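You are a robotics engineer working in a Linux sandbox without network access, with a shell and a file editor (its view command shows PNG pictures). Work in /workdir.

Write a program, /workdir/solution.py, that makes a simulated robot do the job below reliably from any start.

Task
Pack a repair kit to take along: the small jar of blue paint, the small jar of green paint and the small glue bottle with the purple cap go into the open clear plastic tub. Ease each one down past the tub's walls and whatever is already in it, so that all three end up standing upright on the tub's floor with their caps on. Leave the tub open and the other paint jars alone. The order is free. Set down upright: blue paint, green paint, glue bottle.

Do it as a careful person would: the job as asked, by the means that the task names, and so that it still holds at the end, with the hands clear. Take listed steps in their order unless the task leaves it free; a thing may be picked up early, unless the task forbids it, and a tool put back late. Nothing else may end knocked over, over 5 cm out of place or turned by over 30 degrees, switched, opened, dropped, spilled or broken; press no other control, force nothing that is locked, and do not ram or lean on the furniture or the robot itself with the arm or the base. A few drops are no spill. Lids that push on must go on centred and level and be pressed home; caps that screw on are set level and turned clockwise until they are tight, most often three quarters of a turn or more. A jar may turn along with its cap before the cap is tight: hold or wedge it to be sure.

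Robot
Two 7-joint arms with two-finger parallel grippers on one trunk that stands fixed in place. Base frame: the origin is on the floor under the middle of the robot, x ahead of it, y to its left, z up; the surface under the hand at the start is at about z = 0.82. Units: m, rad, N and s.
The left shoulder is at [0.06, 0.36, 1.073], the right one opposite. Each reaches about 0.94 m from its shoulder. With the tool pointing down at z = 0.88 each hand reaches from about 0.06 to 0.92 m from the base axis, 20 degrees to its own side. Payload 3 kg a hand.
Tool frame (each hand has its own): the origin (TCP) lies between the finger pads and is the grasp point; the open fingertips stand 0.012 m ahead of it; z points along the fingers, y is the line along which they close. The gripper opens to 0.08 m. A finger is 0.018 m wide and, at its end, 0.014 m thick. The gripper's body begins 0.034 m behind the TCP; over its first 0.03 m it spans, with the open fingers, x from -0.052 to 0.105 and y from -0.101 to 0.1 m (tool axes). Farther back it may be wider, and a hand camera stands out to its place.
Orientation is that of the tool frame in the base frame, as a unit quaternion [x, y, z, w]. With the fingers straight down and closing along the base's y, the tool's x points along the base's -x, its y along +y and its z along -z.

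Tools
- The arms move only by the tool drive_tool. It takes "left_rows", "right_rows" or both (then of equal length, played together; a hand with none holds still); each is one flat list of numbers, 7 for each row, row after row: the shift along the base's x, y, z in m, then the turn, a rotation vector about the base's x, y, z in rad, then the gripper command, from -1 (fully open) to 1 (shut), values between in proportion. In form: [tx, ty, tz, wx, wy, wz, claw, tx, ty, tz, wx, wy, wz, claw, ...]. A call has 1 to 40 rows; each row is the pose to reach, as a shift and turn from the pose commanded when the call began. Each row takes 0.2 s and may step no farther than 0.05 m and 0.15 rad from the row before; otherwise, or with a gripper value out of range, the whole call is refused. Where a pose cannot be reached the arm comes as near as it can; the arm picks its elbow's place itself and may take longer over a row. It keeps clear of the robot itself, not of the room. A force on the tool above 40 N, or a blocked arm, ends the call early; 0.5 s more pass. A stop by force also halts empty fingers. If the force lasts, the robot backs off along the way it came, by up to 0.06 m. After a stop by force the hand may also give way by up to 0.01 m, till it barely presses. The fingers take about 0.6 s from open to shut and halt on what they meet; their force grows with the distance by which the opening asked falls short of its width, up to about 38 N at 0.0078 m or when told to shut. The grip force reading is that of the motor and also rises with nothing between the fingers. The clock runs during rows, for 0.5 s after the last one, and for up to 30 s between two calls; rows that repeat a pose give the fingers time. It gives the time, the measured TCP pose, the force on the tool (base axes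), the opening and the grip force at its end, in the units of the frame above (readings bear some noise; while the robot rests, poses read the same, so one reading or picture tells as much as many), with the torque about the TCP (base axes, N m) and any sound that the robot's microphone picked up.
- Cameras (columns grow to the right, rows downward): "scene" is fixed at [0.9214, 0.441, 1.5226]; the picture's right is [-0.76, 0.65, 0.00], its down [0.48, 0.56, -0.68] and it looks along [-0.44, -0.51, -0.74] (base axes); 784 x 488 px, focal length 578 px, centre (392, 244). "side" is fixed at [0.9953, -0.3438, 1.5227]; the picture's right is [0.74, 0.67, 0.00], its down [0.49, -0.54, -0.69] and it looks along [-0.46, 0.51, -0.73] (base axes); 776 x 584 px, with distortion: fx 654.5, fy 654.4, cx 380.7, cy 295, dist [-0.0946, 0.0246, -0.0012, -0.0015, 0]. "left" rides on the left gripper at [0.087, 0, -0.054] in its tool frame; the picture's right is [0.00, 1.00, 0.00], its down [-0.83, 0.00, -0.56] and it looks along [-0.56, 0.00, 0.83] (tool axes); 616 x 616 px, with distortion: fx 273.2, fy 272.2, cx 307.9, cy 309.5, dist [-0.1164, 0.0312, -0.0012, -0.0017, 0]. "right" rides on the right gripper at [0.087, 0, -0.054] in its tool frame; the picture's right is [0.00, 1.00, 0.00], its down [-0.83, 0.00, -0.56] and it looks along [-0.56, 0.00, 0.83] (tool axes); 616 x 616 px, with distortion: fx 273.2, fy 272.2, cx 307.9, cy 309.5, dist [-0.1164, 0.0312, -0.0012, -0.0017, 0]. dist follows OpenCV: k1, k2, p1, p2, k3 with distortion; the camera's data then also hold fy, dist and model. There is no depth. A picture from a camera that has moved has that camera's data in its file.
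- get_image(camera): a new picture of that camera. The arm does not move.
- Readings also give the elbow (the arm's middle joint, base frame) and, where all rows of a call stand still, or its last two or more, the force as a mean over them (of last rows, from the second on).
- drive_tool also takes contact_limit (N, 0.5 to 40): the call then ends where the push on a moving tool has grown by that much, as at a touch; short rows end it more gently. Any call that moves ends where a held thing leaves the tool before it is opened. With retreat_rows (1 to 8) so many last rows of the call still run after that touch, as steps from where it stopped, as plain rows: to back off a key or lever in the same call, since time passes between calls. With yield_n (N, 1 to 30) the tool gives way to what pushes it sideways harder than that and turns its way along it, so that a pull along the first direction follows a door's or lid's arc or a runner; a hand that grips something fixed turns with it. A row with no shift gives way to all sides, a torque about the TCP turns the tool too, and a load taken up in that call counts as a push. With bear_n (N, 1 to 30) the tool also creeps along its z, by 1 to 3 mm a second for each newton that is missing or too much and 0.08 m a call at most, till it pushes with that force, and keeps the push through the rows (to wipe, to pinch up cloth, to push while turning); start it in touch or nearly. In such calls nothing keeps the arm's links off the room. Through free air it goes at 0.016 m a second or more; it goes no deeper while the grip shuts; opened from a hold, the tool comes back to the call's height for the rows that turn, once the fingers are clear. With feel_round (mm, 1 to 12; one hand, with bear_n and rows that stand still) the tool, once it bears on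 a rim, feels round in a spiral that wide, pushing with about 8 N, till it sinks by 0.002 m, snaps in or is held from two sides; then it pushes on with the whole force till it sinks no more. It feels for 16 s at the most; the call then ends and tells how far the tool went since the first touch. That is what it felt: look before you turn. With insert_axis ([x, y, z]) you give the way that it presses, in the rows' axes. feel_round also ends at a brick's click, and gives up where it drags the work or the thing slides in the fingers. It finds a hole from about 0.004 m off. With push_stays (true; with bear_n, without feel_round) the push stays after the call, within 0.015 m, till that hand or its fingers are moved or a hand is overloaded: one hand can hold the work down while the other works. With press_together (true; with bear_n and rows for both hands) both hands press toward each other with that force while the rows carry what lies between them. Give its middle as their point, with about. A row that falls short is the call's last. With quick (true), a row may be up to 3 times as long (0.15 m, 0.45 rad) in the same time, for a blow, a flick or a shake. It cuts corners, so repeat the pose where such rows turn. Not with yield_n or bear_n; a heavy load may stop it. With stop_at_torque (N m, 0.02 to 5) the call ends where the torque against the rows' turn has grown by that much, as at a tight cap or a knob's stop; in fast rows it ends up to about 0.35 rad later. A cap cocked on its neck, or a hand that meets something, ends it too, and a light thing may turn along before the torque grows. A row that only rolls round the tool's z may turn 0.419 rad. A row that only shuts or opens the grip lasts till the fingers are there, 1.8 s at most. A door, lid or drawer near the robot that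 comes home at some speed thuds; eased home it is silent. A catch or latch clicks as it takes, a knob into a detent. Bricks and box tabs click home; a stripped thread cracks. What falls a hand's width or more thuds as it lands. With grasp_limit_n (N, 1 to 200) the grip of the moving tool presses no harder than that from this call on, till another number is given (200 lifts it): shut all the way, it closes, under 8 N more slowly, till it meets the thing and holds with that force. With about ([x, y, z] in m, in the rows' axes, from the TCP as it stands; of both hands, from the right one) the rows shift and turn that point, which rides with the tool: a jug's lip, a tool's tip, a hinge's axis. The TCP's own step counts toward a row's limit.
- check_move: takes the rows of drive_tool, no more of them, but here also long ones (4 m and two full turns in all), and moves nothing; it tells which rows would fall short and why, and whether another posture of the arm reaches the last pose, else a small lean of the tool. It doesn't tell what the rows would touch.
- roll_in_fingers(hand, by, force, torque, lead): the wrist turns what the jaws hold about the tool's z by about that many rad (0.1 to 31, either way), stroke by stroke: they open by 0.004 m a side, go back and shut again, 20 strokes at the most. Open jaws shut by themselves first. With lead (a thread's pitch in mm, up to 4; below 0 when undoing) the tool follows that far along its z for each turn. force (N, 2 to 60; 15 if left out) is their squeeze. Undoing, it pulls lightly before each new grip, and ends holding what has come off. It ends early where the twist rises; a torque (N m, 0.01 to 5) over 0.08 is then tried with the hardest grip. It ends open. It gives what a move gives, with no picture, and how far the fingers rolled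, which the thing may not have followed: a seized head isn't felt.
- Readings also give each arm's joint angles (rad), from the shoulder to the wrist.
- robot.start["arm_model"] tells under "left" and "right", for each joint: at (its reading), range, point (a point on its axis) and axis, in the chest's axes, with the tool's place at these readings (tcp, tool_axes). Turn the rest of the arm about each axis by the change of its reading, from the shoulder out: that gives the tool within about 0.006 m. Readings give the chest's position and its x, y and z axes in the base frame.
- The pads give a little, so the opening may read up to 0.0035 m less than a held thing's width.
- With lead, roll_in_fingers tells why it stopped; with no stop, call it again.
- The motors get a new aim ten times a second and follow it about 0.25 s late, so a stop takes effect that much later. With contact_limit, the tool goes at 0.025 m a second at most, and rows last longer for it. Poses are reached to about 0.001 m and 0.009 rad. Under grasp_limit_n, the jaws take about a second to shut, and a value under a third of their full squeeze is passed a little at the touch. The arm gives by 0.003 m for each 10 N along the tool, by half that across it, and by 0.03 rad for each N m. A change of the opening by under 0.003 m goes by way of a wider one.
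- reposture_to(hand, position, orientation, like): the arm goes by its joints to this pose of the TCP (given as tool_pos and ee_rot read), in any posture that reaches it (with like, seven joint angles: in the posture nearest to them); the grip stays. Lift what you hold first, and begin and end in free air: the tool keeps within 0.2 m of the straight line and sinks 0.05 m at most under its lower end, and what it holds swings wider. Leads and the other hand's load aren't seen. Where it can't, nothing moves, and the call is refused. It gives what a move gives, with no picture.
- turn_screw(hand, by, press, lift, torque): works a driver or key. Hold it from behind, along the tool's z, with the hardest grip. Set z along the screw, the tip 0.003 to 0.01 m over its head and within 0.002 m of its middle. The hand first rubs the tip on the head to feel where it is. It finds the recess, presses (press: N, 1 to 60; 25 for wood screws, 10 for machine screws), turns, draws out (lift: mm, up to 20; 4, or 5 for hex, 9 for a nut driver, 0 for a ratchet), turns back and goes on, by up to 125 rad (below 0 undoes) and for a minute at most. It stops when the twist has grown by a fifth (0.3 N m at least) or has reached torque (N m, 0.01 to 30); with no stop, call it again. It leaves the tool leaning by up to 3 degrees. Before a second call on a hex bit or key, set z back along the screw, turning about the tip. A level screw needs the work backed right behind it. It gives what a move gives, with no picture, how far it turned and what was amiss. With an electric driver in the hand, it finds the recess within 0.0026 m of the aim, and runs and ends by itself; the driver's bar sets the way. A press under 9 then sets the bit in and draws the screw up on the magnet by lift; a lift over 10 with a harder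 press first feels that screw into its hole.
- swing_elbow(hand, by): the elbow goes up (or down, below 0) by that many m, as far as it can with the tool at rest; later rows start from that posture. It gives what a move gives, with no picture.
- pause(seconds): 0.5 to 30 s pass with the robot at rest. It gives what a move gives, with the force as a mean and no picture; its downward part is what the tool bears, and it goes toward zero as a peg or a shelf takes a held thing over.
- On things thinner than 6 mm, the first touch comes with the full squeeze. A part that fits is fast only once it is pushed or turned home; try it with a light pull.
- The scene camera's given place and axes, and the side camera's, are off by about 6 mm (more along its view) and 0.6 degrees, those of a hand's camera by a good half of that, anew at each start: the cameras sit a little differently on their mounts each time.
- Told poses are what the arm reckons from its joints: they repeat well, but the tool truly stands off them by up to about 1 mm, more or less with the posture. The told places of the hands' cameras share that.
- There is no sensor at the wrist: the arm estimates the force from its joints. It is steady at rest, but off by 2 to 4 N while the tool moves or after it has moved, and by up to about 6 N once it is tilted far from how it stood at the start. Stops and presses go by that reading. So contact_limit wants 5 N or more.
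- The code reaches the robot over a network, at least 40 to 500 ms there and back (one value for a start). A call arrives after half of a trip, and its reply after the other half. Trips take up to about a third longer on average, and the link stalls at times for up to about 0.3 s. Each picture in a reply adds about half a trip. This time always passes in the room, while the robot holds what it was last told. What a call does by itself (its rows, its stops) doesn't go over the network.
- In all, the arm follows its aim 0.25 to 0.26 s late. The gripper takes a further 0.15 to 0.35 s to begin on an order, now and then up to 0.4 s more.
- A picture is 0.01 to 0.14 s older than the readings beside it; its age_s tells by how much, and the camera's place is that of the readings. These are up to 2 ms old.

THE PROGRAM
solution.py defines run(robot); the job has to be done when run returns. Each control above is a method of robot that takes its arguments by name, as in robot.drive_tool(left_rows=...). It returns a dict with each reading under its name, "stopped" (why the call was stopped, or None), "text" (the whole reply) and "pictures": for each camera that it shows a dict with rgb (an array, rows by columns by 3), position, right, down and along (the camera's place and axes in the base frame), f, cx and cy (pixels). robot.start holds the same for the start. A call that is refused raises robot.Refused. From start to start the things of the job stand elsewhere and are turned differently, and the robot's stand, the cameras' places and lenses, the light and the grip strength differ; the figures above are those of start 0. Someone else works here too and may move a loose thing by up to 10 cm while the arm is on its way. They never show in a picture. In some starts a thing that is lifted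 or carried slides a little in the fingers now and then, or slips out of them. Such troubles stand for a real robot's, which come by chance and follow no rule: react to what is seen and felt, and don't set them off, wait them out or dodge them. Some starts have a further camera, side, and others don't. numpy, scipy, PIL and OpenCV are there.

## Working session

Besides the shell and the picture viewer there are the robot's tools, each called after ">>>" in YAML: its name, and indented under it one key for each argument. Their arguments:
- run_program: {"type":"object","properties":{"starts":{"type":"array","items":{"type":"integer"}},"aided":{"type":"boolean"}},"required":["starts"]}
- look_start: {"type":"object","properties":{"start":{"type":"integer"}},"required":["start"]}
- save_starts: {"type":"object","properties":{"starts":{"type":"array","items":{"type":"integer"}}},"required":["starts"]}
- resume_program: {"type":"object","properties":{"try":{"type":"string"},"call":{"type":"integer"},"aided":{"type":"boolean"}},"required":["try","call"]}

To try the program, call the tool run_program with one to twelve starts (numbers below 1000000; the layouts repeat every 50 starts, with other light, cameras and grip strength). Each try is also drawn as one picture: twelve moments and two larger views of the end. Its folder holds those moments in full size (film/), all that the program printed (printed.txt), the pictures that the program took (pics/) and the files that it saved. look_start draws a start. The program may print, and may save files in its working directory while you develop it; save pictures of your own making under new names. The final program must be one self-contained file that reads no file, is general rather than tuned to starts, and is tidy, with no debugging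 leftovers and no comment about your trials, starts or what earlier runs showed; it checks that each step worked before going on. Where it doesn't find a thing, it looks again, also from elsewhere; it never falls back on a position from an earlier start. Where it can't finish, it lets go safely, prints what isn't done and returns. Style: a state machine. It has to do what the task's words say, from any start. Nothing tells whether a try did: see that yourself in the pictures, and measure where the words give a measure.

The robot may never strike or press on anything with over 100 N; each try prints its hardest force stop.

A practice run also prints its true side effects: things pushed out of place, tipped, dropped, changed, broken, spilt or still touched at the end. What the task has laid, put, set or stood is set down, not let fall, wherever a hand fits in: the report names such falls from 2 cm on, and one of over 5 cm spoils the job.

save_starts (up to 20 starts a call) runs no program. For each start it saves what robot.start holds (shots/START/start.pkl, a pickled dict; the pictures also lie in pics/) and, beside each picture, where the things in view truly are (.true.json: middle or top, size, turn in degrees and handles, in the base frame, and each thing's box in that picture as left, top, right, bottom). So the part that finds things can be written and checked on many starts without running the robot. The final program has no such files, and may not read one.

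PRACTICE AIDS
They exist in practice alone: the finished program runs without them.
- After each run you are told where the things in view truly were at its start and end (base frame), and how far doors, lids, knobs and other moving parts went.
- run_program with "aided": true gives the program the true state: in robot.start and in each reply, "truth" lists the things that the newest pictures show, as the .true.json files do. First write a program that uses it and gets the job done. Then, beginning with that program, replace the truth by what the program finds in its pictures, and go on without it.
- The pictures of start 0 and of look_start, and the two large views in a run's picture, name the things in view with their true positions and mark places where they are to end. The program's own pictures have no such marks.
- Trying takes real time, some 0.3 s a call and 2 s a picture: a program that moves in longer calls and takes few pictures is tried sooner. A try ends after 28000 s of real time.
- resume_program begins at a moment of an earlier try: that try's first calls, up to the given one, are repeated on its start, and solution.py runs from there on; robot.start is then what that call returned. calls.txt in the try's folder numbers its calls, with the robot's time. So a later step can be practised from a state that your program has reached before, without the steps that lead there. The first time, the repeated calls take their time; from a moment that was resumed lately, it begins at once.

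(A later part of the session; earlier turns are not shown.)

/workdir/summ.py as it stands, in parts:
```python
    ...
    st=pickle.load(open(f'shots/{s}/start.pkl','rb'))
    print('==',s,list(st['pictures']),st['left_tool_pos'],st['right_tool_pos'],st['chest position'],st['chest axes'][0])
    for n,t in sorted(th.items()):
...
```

View /workdir/v/a.png

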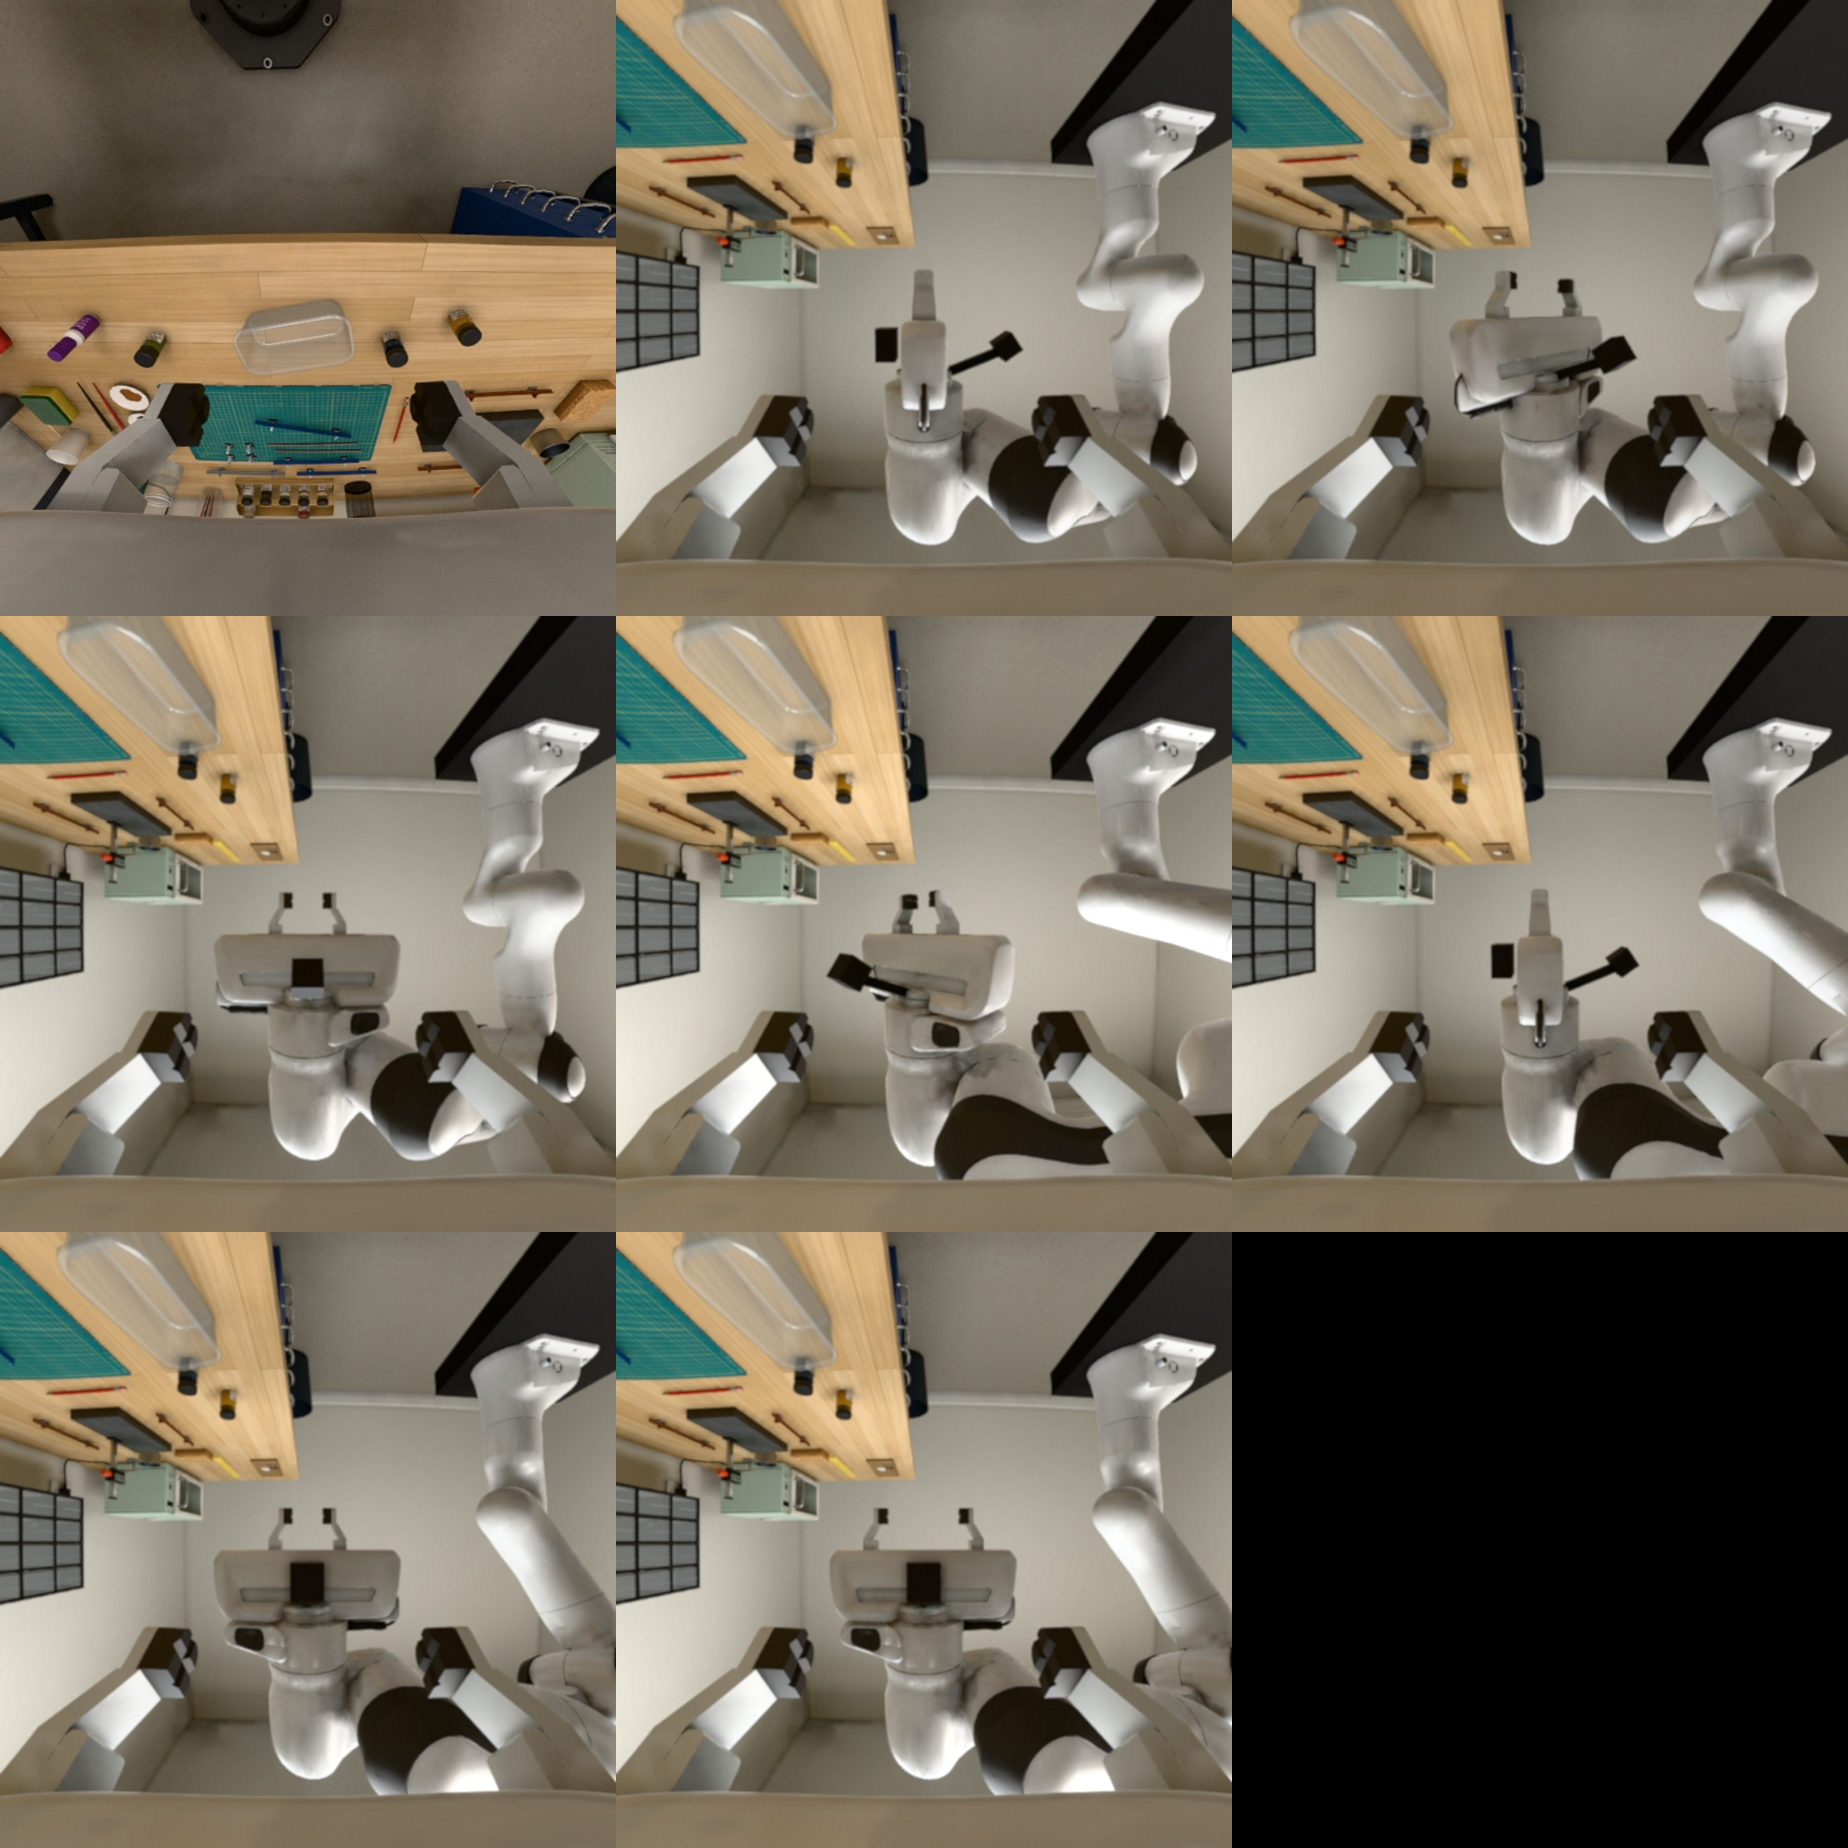

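```bash
cd /workdir; cat > dev.py <<'E'
import numpy as np,cv2,pickle,json,glob,os
from scipy.spatial.transform import Rotation as R
np.set_printoptions(precision=4,suppress=True,linewidth=200)
def proj(p,X):
    X=np.asarray(X,float)-p['position']; x=X@p['right'];y=X@p['down'];z=X@p['along']
    x=x/z;y=y/z
    if 'dist' in p:
        k1,k2,p1,p2,k3=p['dist'];r=x*x+y*y;g=1+k1*r+k2*r*r+k3*r**3
        x,y=x*g+2*p1*x*y+p2*(r+2*x*x),y*g+p1*(r+2*y*y)+2*p2*x*y
    return np.stack([p['cx']+p['f']*x,p['cy']+p.get('fy',p['f'])*y],-1)
def sample(p,X):
    uv=proj(p,X).astype(np.float32)
    return cv2.remap(np.ascontiguousarray(p['rgb'][:,:,::-1]),uv[...,0],uv[...,1],cv2.INTER_CUBIC)
def grid(ims,n):
    ims=list(ims)
    while len(ims)%n: ims.append(ims[0]*0)
    return np.vstack([np.hstack(ims[i:i+n]) for i in range(0,len(ims),n)])
E
python3 - <<'E'
from dev import *
S=pickle.load(open('/workdir/runs/003_start0/shots.pkl','rb'))
out=[]
for i in (6,1):
    c,p,st=S[i]
    t=np.array(st['left_tool_pos']);print(st['left_finger_gap'])
    a,b=np.meshgrid(np.arange(-.12,.12,.0003),np.arange(.09,-.03,-.0003))
    X=np.stack([t[0]+a,t[1]+0*a,t[2]+b],-1)
    im=sample(p,X)
    im=cv2.resize(im,None,fx=2,fy=2)
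    for v in np.arange(-.12,.12,.01):
        x=int((v+.12)/.00015);cv2.line(im,(x,0),(x,im.shape[0]),(0,200,0),1);cv2.putText(im,'%d'%round(v*1000),(x,12),0,.4,(0,0,255))
    for v in np.arange(.09,-.03,-.01):
        y=int((.09-v)/.00015);cv2.line(im,(0,y),(im.shape[1],y),(0,200,0),1);cv2.putText(im,'%d'%round(v*1000),(0,y),0,.4,(0,0,255))
    out.append(im)
cv2.imwrite('v/a.png',np.vstack(out))
E
```

```text
0.0337
0.0799
```

View /workdir/v/a.png

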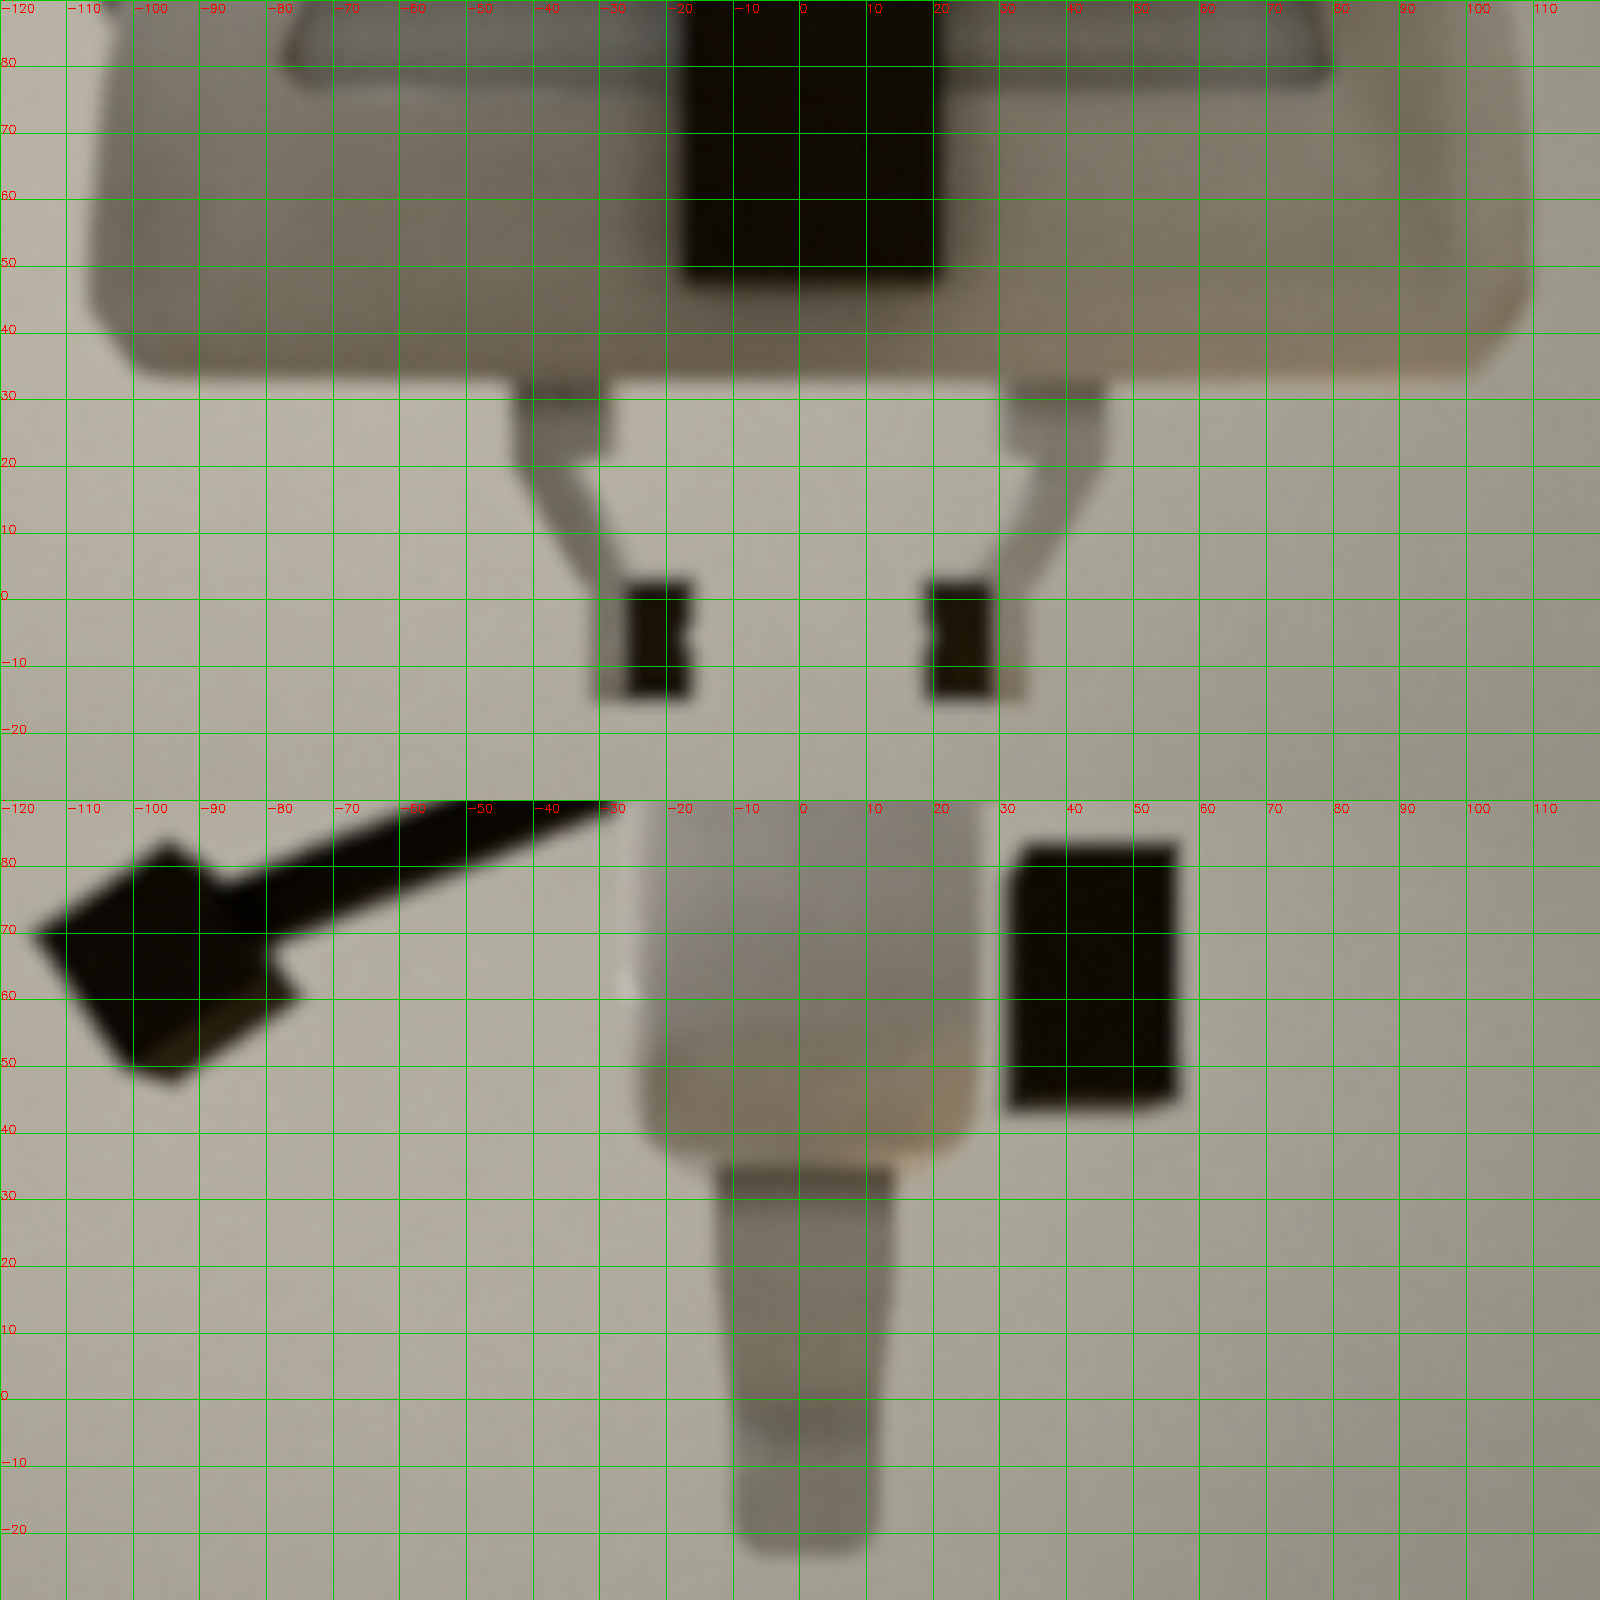

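```bash
cd /workdir
cat > solution.py <<'E'
import numpy as np, time, pickle
from scipy.spatial.transform import Rotation as R
DOWN=R.from_quat([0,1,0,0])
def ori(yaw,lean=0): return R.from_rotvec([0,0,np.radians(yaw)])*R.from_rotvec([0,-np.radians(lean),0])*DOWN
def run(robot):
    st={'r':robot.start}
    T={t['name']:t for t in robot.start['truth']}
    def pose(h):
        r=st['r']; return np.array(r[h+'_tool_pos']),R.from_quat(r[h+'_ee_rot'])
    def move(h,p,rot,g=-1,**k):
        p0,r0=pose(h); d=np.array(p)-p0; w=(rot*r0.inv()).as_rotvec()
        n=int(max(1,np.ceil(np.linalg.norm(d)/.04),np.ceil(np.linalg.norm(w)/.14)))
        rows=[]
        for i in range(1,n+1): rows+=list(d*i/n)+list(w*i/n)+[g]
        rows+=rows[-7:]
        r=robot.drive_tool(**{h+'_rows':[float(x) for x in rows]},**k); st['r']=r
        p1,r1=pose(h)
        print('move',h,np.round(p,3),r['stopped'],(p1-p).round(4),(r1*rot.inv()).as_rotvec().round(3),r[h+'_joint angles'])
        return r
    shots=[]
    def pic(c,tag):
        r=robot.get_image(camera=c); shots.append((c,r['pictures'][c],{k:v for k,v in st['r'].items() if k not in('pictures','arm_model')},tag,r['truth'])); 
        return r
    tub=np.array(T['storage tub']['centre'])
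    for h,s,names in(('left',1,['slate blue paint pot']),('right',-1,['moss green paint pot','super glue bottle'])):
        move(h,[.66,.12*s,1.04],ori(0));pic(h,'cal')
        move(h,[.68,.16*s,1.02],ori(-55*s));pic(h,'cal')
        move(h,[.68,.12*s,1.02],ori(50*s));pic(h,'cal')
        move(h,[.70,.14*s,1.02],ori(0,-20));pic(h,'cal')
        for n in names:
            c=np.array(T[n]['centre'])
            move(h,[c[0],c[1],.99],ori(0));pic(h,n)
            move(h,[c[0],c[1],.935],ori(0));pic(h,n)
            if 'blue' not in n or 1:
                move(h,[c[0]-.09,c[1],.96],ori(0,30));
                move(h,[c[0]-.04,c[1],.93],ori(0,40));pic(h,n+' side')
            move(h,[c[0]-.04,c[1],1.0],ori(0))
        if h=='left':
            move(h,[tub[0],tub[1],.97],ori(0));pic(h,'tub')
            move(h,[tub[0]+.06,tub[1],.97],ori(0));pic(h,'tub')
            move(h,[tub[0],tub[1],.96],ori(-80));pic(h,'tub')
            move(h,[tub[0]-.06,tub[1],.98],ori(0));pic(h,'tub')
            move(h,[tub[0]-.07,tub[1],.94],ori(0,45));pic(h,'tub')
            move(h,[.55,.4,1.1],ori(0))
    pickle.dump(shots,open('shots.pkl','wb'))
E
```

```text
(no output)
```

>>> run_program:
  starts: [0,1,12]
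  aided: true

```text
start 0: the program ran to its end; ended at 71 s after 51 calls; force stops 0; side effects: none; picture: runs/004_start0/film.png
truly, at the start (base frame, m): slate blue paint pot middle [0.7, 0.25, 0.845], turned -90.0 degrees; carry box top [0.668, 0.1, 0.824], turned -78.0 degrees; moss green paint pot middle [0.7, -0.13, 0.845], turned -90.0 degrees; super glue bottle middle [0.66, -0.23, 0.862], turned -90.0 degrees; super glue cap middle [0.66, -0.23, 0.892], turned -90.0 degrees; moss green pot lid middle [0.7, -0.13, 0.868], turned -90.0 degrees; yellow ochre pot lid middle [0.66, 0.35, 0.868], turned -90.0 degrees; slate blue pot lid middle [0.7, 0.25, 0.868], turned -90.0 degrees; yellow ochre paint pot middle [0.66, 0.35, 0.845], turned -90.0 degrees; storage tub middle [0.668, 0.1, 0.85], turned -78.0 degrees; pigment dish middle [0.85, -0.24, 0.826], turned -90.0 degrees; lid middle [0.68, -0.5, 0.833], turned -90.0 degrees; primer spray button middle [0.88, -0.535, 0.972], slid to -0.0 (shut 0.0, open 0.003); scouring sponge middle [0.88, -0.43, 0.836]; brown paint dish middle [0.94, -0.24, 0.826], turned -90.0 degrees; red paint brush middle [0.93, -0.31, 0.825], turned 0.0 degrees
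truly, at the end (base frame, m): slate blue paint pot middle [0.7, 0.25, 0.845], turned -90.0 degrees; carry box top [0.668, 0.1, 0.824], turned -78.0 degrees; moss green paint pot middle [0.7, -0.13, 0.845], turned -90.0 degrees; super glue bottle middle [0.66, -0.23, 0.862], turned -90.0 degrees; super glue cap middle [0.66, -0.23, 0.892], turned -90.0 degrees; moss green pot lid middle [0.7, -0.13, 0.868], turned -90.0 degrees; yellow ochre pot lid middle [0.66, 0.35, 0.868], turned -90.0 degrees; yellow ochre paint pot middle [0.66, 0.35, 0.845], turned -90.0 degrees; pigment dish middle [0.85, -0.24, 0.826], turned -90.0 degrees; slate blue pot lid middle [0.7, 0.25, 0.868], turned -90.0 degrees; lid middle [0.68, -0.5, 0.833], turned -90.0 degrees; brown paint dish middle [0.94, -0.24, 0.826], turned -90.0 degrees; storage tub middle [0.668, 0.1, 0.85], turned -78.0 degrees; scouring sponge middle [0.88, -0.43, 0.836]; red paint brush middle [0.93, -0.31, 0.825], turned 0.0 degrees; black pigment brush middle [0.93, -0.345, 0.825], turned 0.0 degrees
truly, parts that move: primer spray button slides from 0 (shut) to 3 (open) mm: -0 at the start, -0 to -0 on the way, -0 at the end
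 [-0.004  0.004  0.   ] [-0.003, 0.679, 0.501, 1.426, -0.337, 1.126, 0.548]
move left [0.668 0.1   0.96 ] None [-0.0001 -0.0004  0.0001] [ 0.    -0.003 -0.006] [-0.255, 0.593, 0.78, 1.717, -0.48, 1.028, -0.709]
move left [0.608 0.1   0.98 ] None [ 0.0005  0.0001 -0.0002] [0.    0.    0.004] [-0.147, 0.33, 0.632, 1.95, -0.241, 0.934, 0.606]
move left [0.598 0.1   0.94 ] None [0.0002 0.0001 0.0002] [-0.002 -0.002 -0.001] [0.192, 0.236, 0.225, 2.231, -1.787, 0.332, 2.063]
move left [0.55 0.4  1.1 ] None [-0.0005  0.     -0.0002] [-0.002  0.     0.   ] [-0.003, -0.19, -0.075, 2.208, -0.014, 1.124, -0.07]
move right [ 0.66 -0.12  1.04] None [-0.0005 -0.0007 -0.0002] [0.    0.002 0.   ] [0.246, 0.325, 0.152, 1.719, -0.054, 1.105, 0.414]
move right [ 0.68 -0.16  1.02] None [ 0.0001 -0.0004 -0.0002] [0.002 0.001 0.002] [0.096, 0.365, 0.243, 1.721, -0.096, 1.068, -0.592]
move right [ 0.68 -0.12  1.02] None [-0.0002  0.0004  0.0001] [-0.001  0.003 -0.005] [0.356, 0.4, 0.017, 1.653, -0.01, 1.093, 1.253]
move right [ 0.7  -0.14  1.02] None [ 0.0001 -0.0007  0.0004] [0.001 0.001 0.004] [0.202, 0.714, 0.154, 1.114, 0.012, 1.651, 0.33]
move right [ 0.7  -0.13  0.99] None [0.0001 0.0007 0.0002] [ 0.006 -0.004  0.   ] [0.234, 0.476, 0.133, 1.618, -0.066, 1.045, 0.386]
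move right [ 0.7   -0.13   0.935] None [ 0.      0.0002 -0.0005] [-0.002  0.002  0.   ] [0.239, 0.545, 0.126, 1.658, -0.08, 0.944, 0.393]
move right [ 0.61 -0.13  0.96] None [-0.0003  0.0002  0.0006] [-0.002 -0.002  0.001] [0.503, 0.175, -0.148, 2.307, -0.754, 0.227, 1.065]
move right [ 0.66 -0.13  0.93] None [ 0.     -0.0004  0.    ] [ 0.006  0.004 -0.004] [0.686, 0.389, -0.429, 2.107, -1.314, 0.056, 1.642]
move right [ 0.66 -0.13  1.  ] None [ 0.     -0.0001 -0.0005] [-0.004 -0.002  0.008] [0.173, 0.356, 0.216, 1.784, -0.094, 1.009, 0.421]
move right [ 0.66 -0.23  0.99] None [ 0.0001 -0.0001  0.    ] [ 0.     0.004 -0.002] [0.058, 0.283, 0.166, 1.913, -0.056, 0.953, 0.253]
move right [ 0.66  -0.23   0.935] None [-0.0001  0.0003  0.0004] [ 0.004 -0.004 -0.002] [0.063, 0.356, 0.159, 1.962, -0.068, 0.826, 0.258]
move right [ 0.57 -0.23  0.96] None [ 0.0002 -0.0007 -0.0003] [-0.004 -0.002  0.001] [0.154, 0.012, 0.002, 2.539, -0.857, 0.108, 0.984]
move right [ 0.62 -0.23  0.93] None [ 0.0005  0.     -0.0001] [ 0.005  0.002 -0.007] [0.126, 0.237, -0.017, 2.234, -1.899, 0.07, 1.993]
move right [ 0.62 -0.23  1.  ] None [-0.0005  0.0008  0.0005] [0.    0.002 0.008] [-0.133, 0.166, 0.375, 2.059, -0.075, 0.93, 0.274]

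start 1: the program ran to its end; ended at 57 s after 51 calls; force stops 0; side effects: none; picture: runs/004_start1/film.png
truly, at the start (base frame, m): slate blue paint pot middle [0.8, 0.25, 0.845], turned -90.0 degrees; carry box top [0.701, 0.102, 0.824], turned -6.0 degrees; moss green paint pot middle [0.8, -0.13, 0.845], turned -90.0 degrees; super glue bottle middle [0.76, -0.23, 0.862], turned -90.0 degrees; super glue cap middle [0.76, -0.23, 0.892], turned -90.0 degrees; moss green pot lid middle [0.8, -0.13, 0.868], turned -90.0 degrees; storage tub middle [0.701, 0.102, 0.85], turned -6.0 degrees; yellow ochre pot lid middle [0.76, 0.35, 0.868], turned -90.0 degrees; slate blue pot lid middle [0.8, 0.25, 0.868], turned -90.0 degrees; yellow ochre paint pot middle [0.76, 0.35, 0.845], turned -90.0 degrees; lid middle [0.78, -0.5, 0.833], turned -90.0 degrees
truly, at the end (base frame, m): slate blue paint pot middle [0.8, 0.25, 0.845], turned -90.0 degrees; carry box top [0.701, 0.102, 0.824], turned -6.0 degrees; moss green paint pot middle [0.8, -0.13, 0.845], turned -90.0 degrees; super glue bottle middle [0.76, -0.23, 0.862], turned -90.0 degrees; super glue cap middle [0.76, -0.23, 0.892], turned -90.0 degrees; moss green pot lid middle [0.8, -0.13, 0.868], turned -90.0 degrees; pigment dish middle [0.95, -0.24, 0.826], turned -90.0 degrees; yellow ochre pot lid middle [0.76, 0.35, 0.868], turned -90.0 degrees; lid middle [0.78, -0.5, 0.833], turned -90.0 degrees; yellow ochre paint pot middle [0.76, 0.35, 0.845], turned -90.0 degrees; brown paint dish middle [1.04, -0.24, 0.826], turned -90.0 degrees; scouring sponge middle [0.98, -0.43, 0.836]; storage tub middle [0.701, 0.102, 0.85], turned -6.0 degrees; slate blue pot lid middle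 [0.8, 0.25, 0.868], turned -90.0 degrees; red paint brush middle [1.03, -0.31, 0.825], turned 0.0 degrees; black pigment brush middle [1.03, -0.345, 0.825], turned 0.0 degrees
-0.0003] [0.004 0.    0.002] [0.185, 0.752, 0.248, 1.232, -0.185, 1.18, 0.442]
move left [0.701 0.102 0.96 ] None [-0.0001 -0.0009 -0.0004] [-0.004  0.008 -0.006] [-0.019, 0.604, 0.497, 1.573, -0.311, 1.051, -0.841]
move left [0.641 0.102 0.98 ] None [-0.0001  0.0004  0.0004] [0.002 0.    0.002] [0.145, 0.367, 0.302, 1.831, -0.133, 0.965, 0.504]
move left [0.631 0.102 0.94 ] None [0.0004 0.0001 0.0001] [-0.002  0.001  0.004] [0.593, 0.309, -0.234, 2.129, -1.684, 0.211, 2.011]
move left [0.55 0.4  1.1 ] None [-0.0006 -0.0001 -0.0003] [ 0.    -0.002 -0.004] [0.145, -0.195, -0.213, 2.21, -0.045, 1.122, -0.047]
move right [ 0.66 -0.12  1.04] None [ 0.      0.0001 -0.0003] [ 0.    -0.002  0.   ] [0.258, 0.323, 0.14, 1.719, -0.051, 1.101, 0.412]
move right [ 0.68 -0.16  1.02] None [ 0.0004 -0.0006 -0.0001] [-0.003  0.001  0.002] [0.11, 0.367, 0.23, 1.714, -0.096, 1.075, -0.592]
move right [ 0.68 -0.12  1.02] None [-0.0002  0.0005  0.0001] [ 0.004  0.    -0.001] [0.361, 0.396, 0.009, 1.658, 0.0, 1.084, 1.241]
move right [ 0.7  -0.14  1.02] None [ 0.     -0.0006  0.0001] [ 0.001 -0.007  0.004] [0.208, 0.705, 0.143, 1.127, 0.017, 1.639, 0.328]
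move right [ 0.8  -0.13  0.99] None [-0.0004  0.0009 -0.0005] [ 0.     0.004 -0.006] [0.251, 0.874, 0.094, 0.951, -0.075, 1.323, 0.335]
move right [ 0.8   -0.13   0.935] None [ 0.0008 -0.0003  0.0007] [0.    0.004 0.002] [0.248, 0.908, 0.093, 1.03, -0.077, 1.21, 0.33]
move right [ 0.71 -0.13  0.96] None [-0.0012 -0.0003 -0.0001] [ 0.001 -0.005 -0.002] [0.469, 0.396, -0.15, 2.007, -0.447, 0.265, 0.752]
move right [ 0.76 -0.13  0.93] None [ 0.0003 -0.0001  0.0003] [-0.001 -0.004  0.004] [0.607, 0.602, -0.372, 1.869, -0.595, 0.045, 0.951]
move right [ 0.76 -0.13  1.  ] None [ 0.0003  0.0006 -0.0005] [ 0.     0.008 -0.004] [0.216, 0.686, 0.148, 1.253, -0.098, 1.218, 0.368]
move right [ 0.76 -0.23  0.99] None [-0.0001 -0.001   0.0001] [-0.004 -0.004 -0.002] [0.089, 0.583, 0.12, 1.449, -0.079, 1.112, 0.227]
move right [ 0.76  -0.23   0.935] None [0.0003 0.0005 0.0002] [0.004 0.    0.008] [0.091, 0.646, 0.119, 1.489, -0.08, 1.012, 0.22]
move right [ 0.67 -0.23  0.96] None [-0.0003  0.0001 -0.0001] [ 0.001 -0.002 -0.004] [0.279, 0.239, -0.11, 2.258, -0.469, 0.143, 0.634]
move right [ 0.72 -0.23  0.93] None [-0.0007  0.      0.0002] [0.    0.004 0.   ] [0.56, 0.473, -0.475, 2.119, -0.689, -0.122, 0.92]
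move right [ 0.72 -0.23  1.  ] None [0.0012 0.0003 0.0002] [-0.002  0.     0.   ] [-0.021, 0.457, 0.257, 1.634, -0.131, 1.066, 0.274]

start 12: the program ran to its end; ended at 71 s after 51 calls; force stops 0; side effects: none; picture: runs/004_start12/film.png
truly, at the start (base frame, m): slate blue paint pot middle [0.7, 0.2, 0.845], turned -90.0 degrees; carry box top [0.733, 0.072, 0.824], turned -95.0 degrees; moss green paint pot middle [0.7, -0.18, 0.845], turned -90.0 degrees; super glue bottle middle [0.66, -0.28, 0.862], turned -90.0 degrees; super glue cap middle [0.66, -0.28, 0.892], turned -90.0 degrees; moss green pot lid middle [0.7, -0.18, 0.868], turned -90.0 degrees; yellow ochre pot lid middle [0.66, 0.3, 0.868], turned -90.0 degrees; slate blue pot lid middle [0.7, 0.2, 0.868], turned -90.0 degrees; yellow ochre paint pot middle [0.66, 0.3, 0.845], turned -90.0 degrees; storage tub middle [0.733, 0.072, 0.85], turned -95.0 degrees; lid middle [0.68, -0.55, 0.833], turned -90.0 degrees; pigment dish middle [0.85, -0.29, 0.826], turned -90.0 degrees; scouring sponge middle [0.88, -0.48, 0.836]; brown paint dish middle [0.94, -0.29, 0.826], turned -90.0 degrees; red paint brush middle [0.93, -0.36, 0.825], turned 0.0 degrees
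truly, at the end (base frame, m): slate blue paint pot middle [0.7, 0.2, 0.845], turned -90.0 degrees; carry box top [0.733, 0.072, 0.824], turned -95.0 degrees; moss green paint pot middle [0.7, -0.18, 0.845], turned -90.0 degrees; super glue bottle middle [0.66, -0.28, 0.862], turned -90.0 degrees; super glue cap middle [0.66, -0.28, 0.892], turned -90.0 degrees; moss green pot lid middle [0.7, -0.18, 0.868], turned -90.0 degrees; yellow ochre pot lid middle [0.66, 0.3, 0.868], turned -90.0 degrees; pigment dish middle [0.85, -0.29, 0.826], turned -90.0 degrees; yellow ochre paint pot middle [0.66, 0.3, 0.845], turned -90.0 degrees; lid middle [0.68, -0.55, 0.833], turned -90.0 degrees; slate blue pot lid middle [0.7, 0.2, 0.868], turned -90.0 degrees; brown paint dish middle [0.94, -0.29, 0.826], turned -90.0 degrees; scouring sponge middle [0.88, -0.48, 0.836]; red paint brush middle [0.93, -0.36, 0.825], turned 0.0 degrees; black pigment brush middle [0.93, -0.395, 0.825], turned 0.0 degrees; storage tub middle [0.733, 0.072, 0.85], turned -95.0 degrees
 [-0.0001  0.     -0.0003] [ 0.004  0.006 -0.002] [0.283, 0.984, 0.197, 0.817, -0.169, 1.36, 0.428]
move left [0.733 0.072 0.96 ] None [ 0.0004 -0.0004  0.0007] [ 0.  0. -0.] [0.096, 0.731, 0.431, 1.339, -0.312, 1.138, -0.834]
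move left [0.673 0.072 0.98 ] None [-0.0009  0.0001  0.    ] [ 0.    -0.006  0.004] [0.22, 0.483, 0.26, 1.649, -0.143, 1.019, 0.529]
move left [0.663 0.072 0.94 ] None [ 0.0005 -0.0006  0.    ] [ 0.004  0.001 -0.005] [0.84, 0.438, -0.485, 2.012, -1.422, 0.127, 1.838]
move left [0.55 0.4  1.1 ] None [-0.0006  0.0007  0.0001] [-0.002  0.002  0.008] [0.246, -0.199, -0.312, 2.206, -0.065, 1.127, -0.024]
move right [ 0.66 -0.12  1.04] None [ 0.      0.0006 -0.0005] [0. 0. 0.] [0.255, 0.326, 0.143, 1.716, -0.052, 1.103, 0.414]
move right [ 0.68 -0.16  1.02] None [ 0.0001 -0.0006  0.0008] [-0.003  0.001  0.   ] [0.106, 0.365, 0.234, 1.716, -0.098, 1.073, -0.586]
move right [ 0.68 -0.12  1.02] None [ 0.0002  0.0003 -0.0003] [-0.004 -0.    -0.004] [0.363, 0.4, 0.009, 1.655, -0.009, 1.091, 1.251]
move right [ 0.7  -0.14  1.02] None [-0.0001 -0.0007 -0.0006] [ 0.006  0.003 -0.001] [0.204, 0.714, 0.148, 1.117, 0.023, 1.649, 0.33]
move right [ 0.7  -0.18  0.99] None [0.     0.0006 0.0005] [-0.002 -0.002 -0.002] [0.18, 0.429, 0.112, 1.691, -0.056, 1.023, 0.311]
move right [ 0.7   -0.18   0.935] None [-0.0004 -0.0001 -0.0001] [-0.002 -0.002 -0.002] [0.183, 0.496, 0.105, 1.738, -0.065, 0.909, 0.316]
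move right [ 0.61 -0.18  0.96] None [0.0002 0.0003 0.0001] [0.    0.002 0.006] [0.41, 0.134, -0.15, 2.377, -0.721, 0.164, 0.942]
move right [ 0.66 -0.18  0.93] None [0.0003 0.0001 0.0002] [-0.003  0.005  0.003] [0.803, 0.408, -0.661, 2.15, -1.339, -0.079, 1.63]
move right [ 0.66 -0.18  1.  ] None [-0.0006 -0.0005 -0.0007] [-0.004 -0.004 -0.004] [0.112, 0.305, 0.197, 1.859, -0.075, 0.984, 0.346]
move right [ 0.66 -0.28  0.99] None [0.0006 0.0004 0.0007] [ 0.004  0.    -0.004] [-0.002, 0.257, 0.141, 1.948, -0.042, 0.939, 0.164]
move right [ 0.66  -0.28   0.935] None [ 0.     -0.0004  0.0001] [0.002 0.    0.006] [0.003, 0.335, 0.134, 1.995, -0.058, 0.817, 0.164]
move right [ 0.57 -0.28  0.96] None [-0.0003  0.0005 -0.0006] [-0.001 -0.002 -0.002] [0.03, -0.009, 0.024, 2.595, -0.73, 0.044, 0.777]
move right [ 0.62 -0.28  0.93] None [ 0.0004 -0.0009  0.0001] [-0.004 -0.004 -0.001] [-0.133, 0.232, 0.145, 2.229, -2.08, 0.04, 2.066]
move right [ 0.62 -0.28  1.  ] None [-0.0004  0.0008  0.0004] [0.004 0.006 0.002] [-0.365, 0.15, 0.52, 2.091, -0.087, 0.929, 0.204]
```

```bash
cd /workdir; python3 - <<'E'
from dev import *
S=pickle.load(open('/workdir/runs/004_start0/shots.pkl','rb'))
for c,p,st,tag,tr in S[::2]:
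    Rt=R.from_quat(st[c+'_ee_rot']).as_matrix()
    print(c,tag,Rt.T@(p['position']-st[c+'_tool_pos']),Rt.T@p['along'],Rt.T@p['right'],p['age_s'])
idx=[1,2,4,5,6,7,10,11,21]
cv2.imwrite('v/a.png',grid([S[i][1]['rgb'][:,:,::-1] for i in idx],3))
E
```

```text
left cal [ 0.0864  0.0004 -0.0539] [-0.5643  0.0019  0.8256] [ 0.0004  1.     -0.0021] 0.032
left cal [ 0.0861  0.0001 -0.0544] [-0.5626 -0.0009  0.8267] [-0.0005  0.9999  0.0006] 0.052
left slate blue paint pot [ 0.0871 -0.0008 -0.0536] [-0.5629  0.0027  0.8264] [ 0.0007  1.     -0.0027] 0.048
left slate blue paint pot side [ 0.0865 -0.0008 -0.0536] [-0.5623  0.0009  0.8269] [-0.0003  1.     -0.0012] 0.021
left tub [ 0.0865 -0.0002 -0.0541] [-0.5644  0.0029  0.8254] [ 0.0006  1.     -0.0032] 0.028
left tub [ 0.0864  0.0005 -0.054 ] [-0.563   0.0002  0.8264] [-0.001   1.     -0.0009] 0.048
right cal [ 0.0858  0.0005 -0.0536] [-0.5639  0.0024  0.8259] [ 0.0011  1.     -0.0022] 0.027
right cal [ 0.0866  0.0008 -0.0534] [-0.5632  0.0021  0.8263] [ 0.0025  1.0001 -0.0008] 0.027
right moss green paint pot [ 0.0854  0.0002 -0.0532] [-0.5627  0.0011  0.8267] [ 0.0013  1.     -0.0005] 0.034
right moss green paint pot side [ 0.0861  0.0003 -0.0529] [-0.5626  0.001   0.8268] [-0.001   1.     -0.0019] 0.028
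right super glue bottle [ 0.0856  0.0001 -0.0535] [-0.5622  0.0043  0.8271] [ 0.0021  1.     -0.0037] 0.041
```

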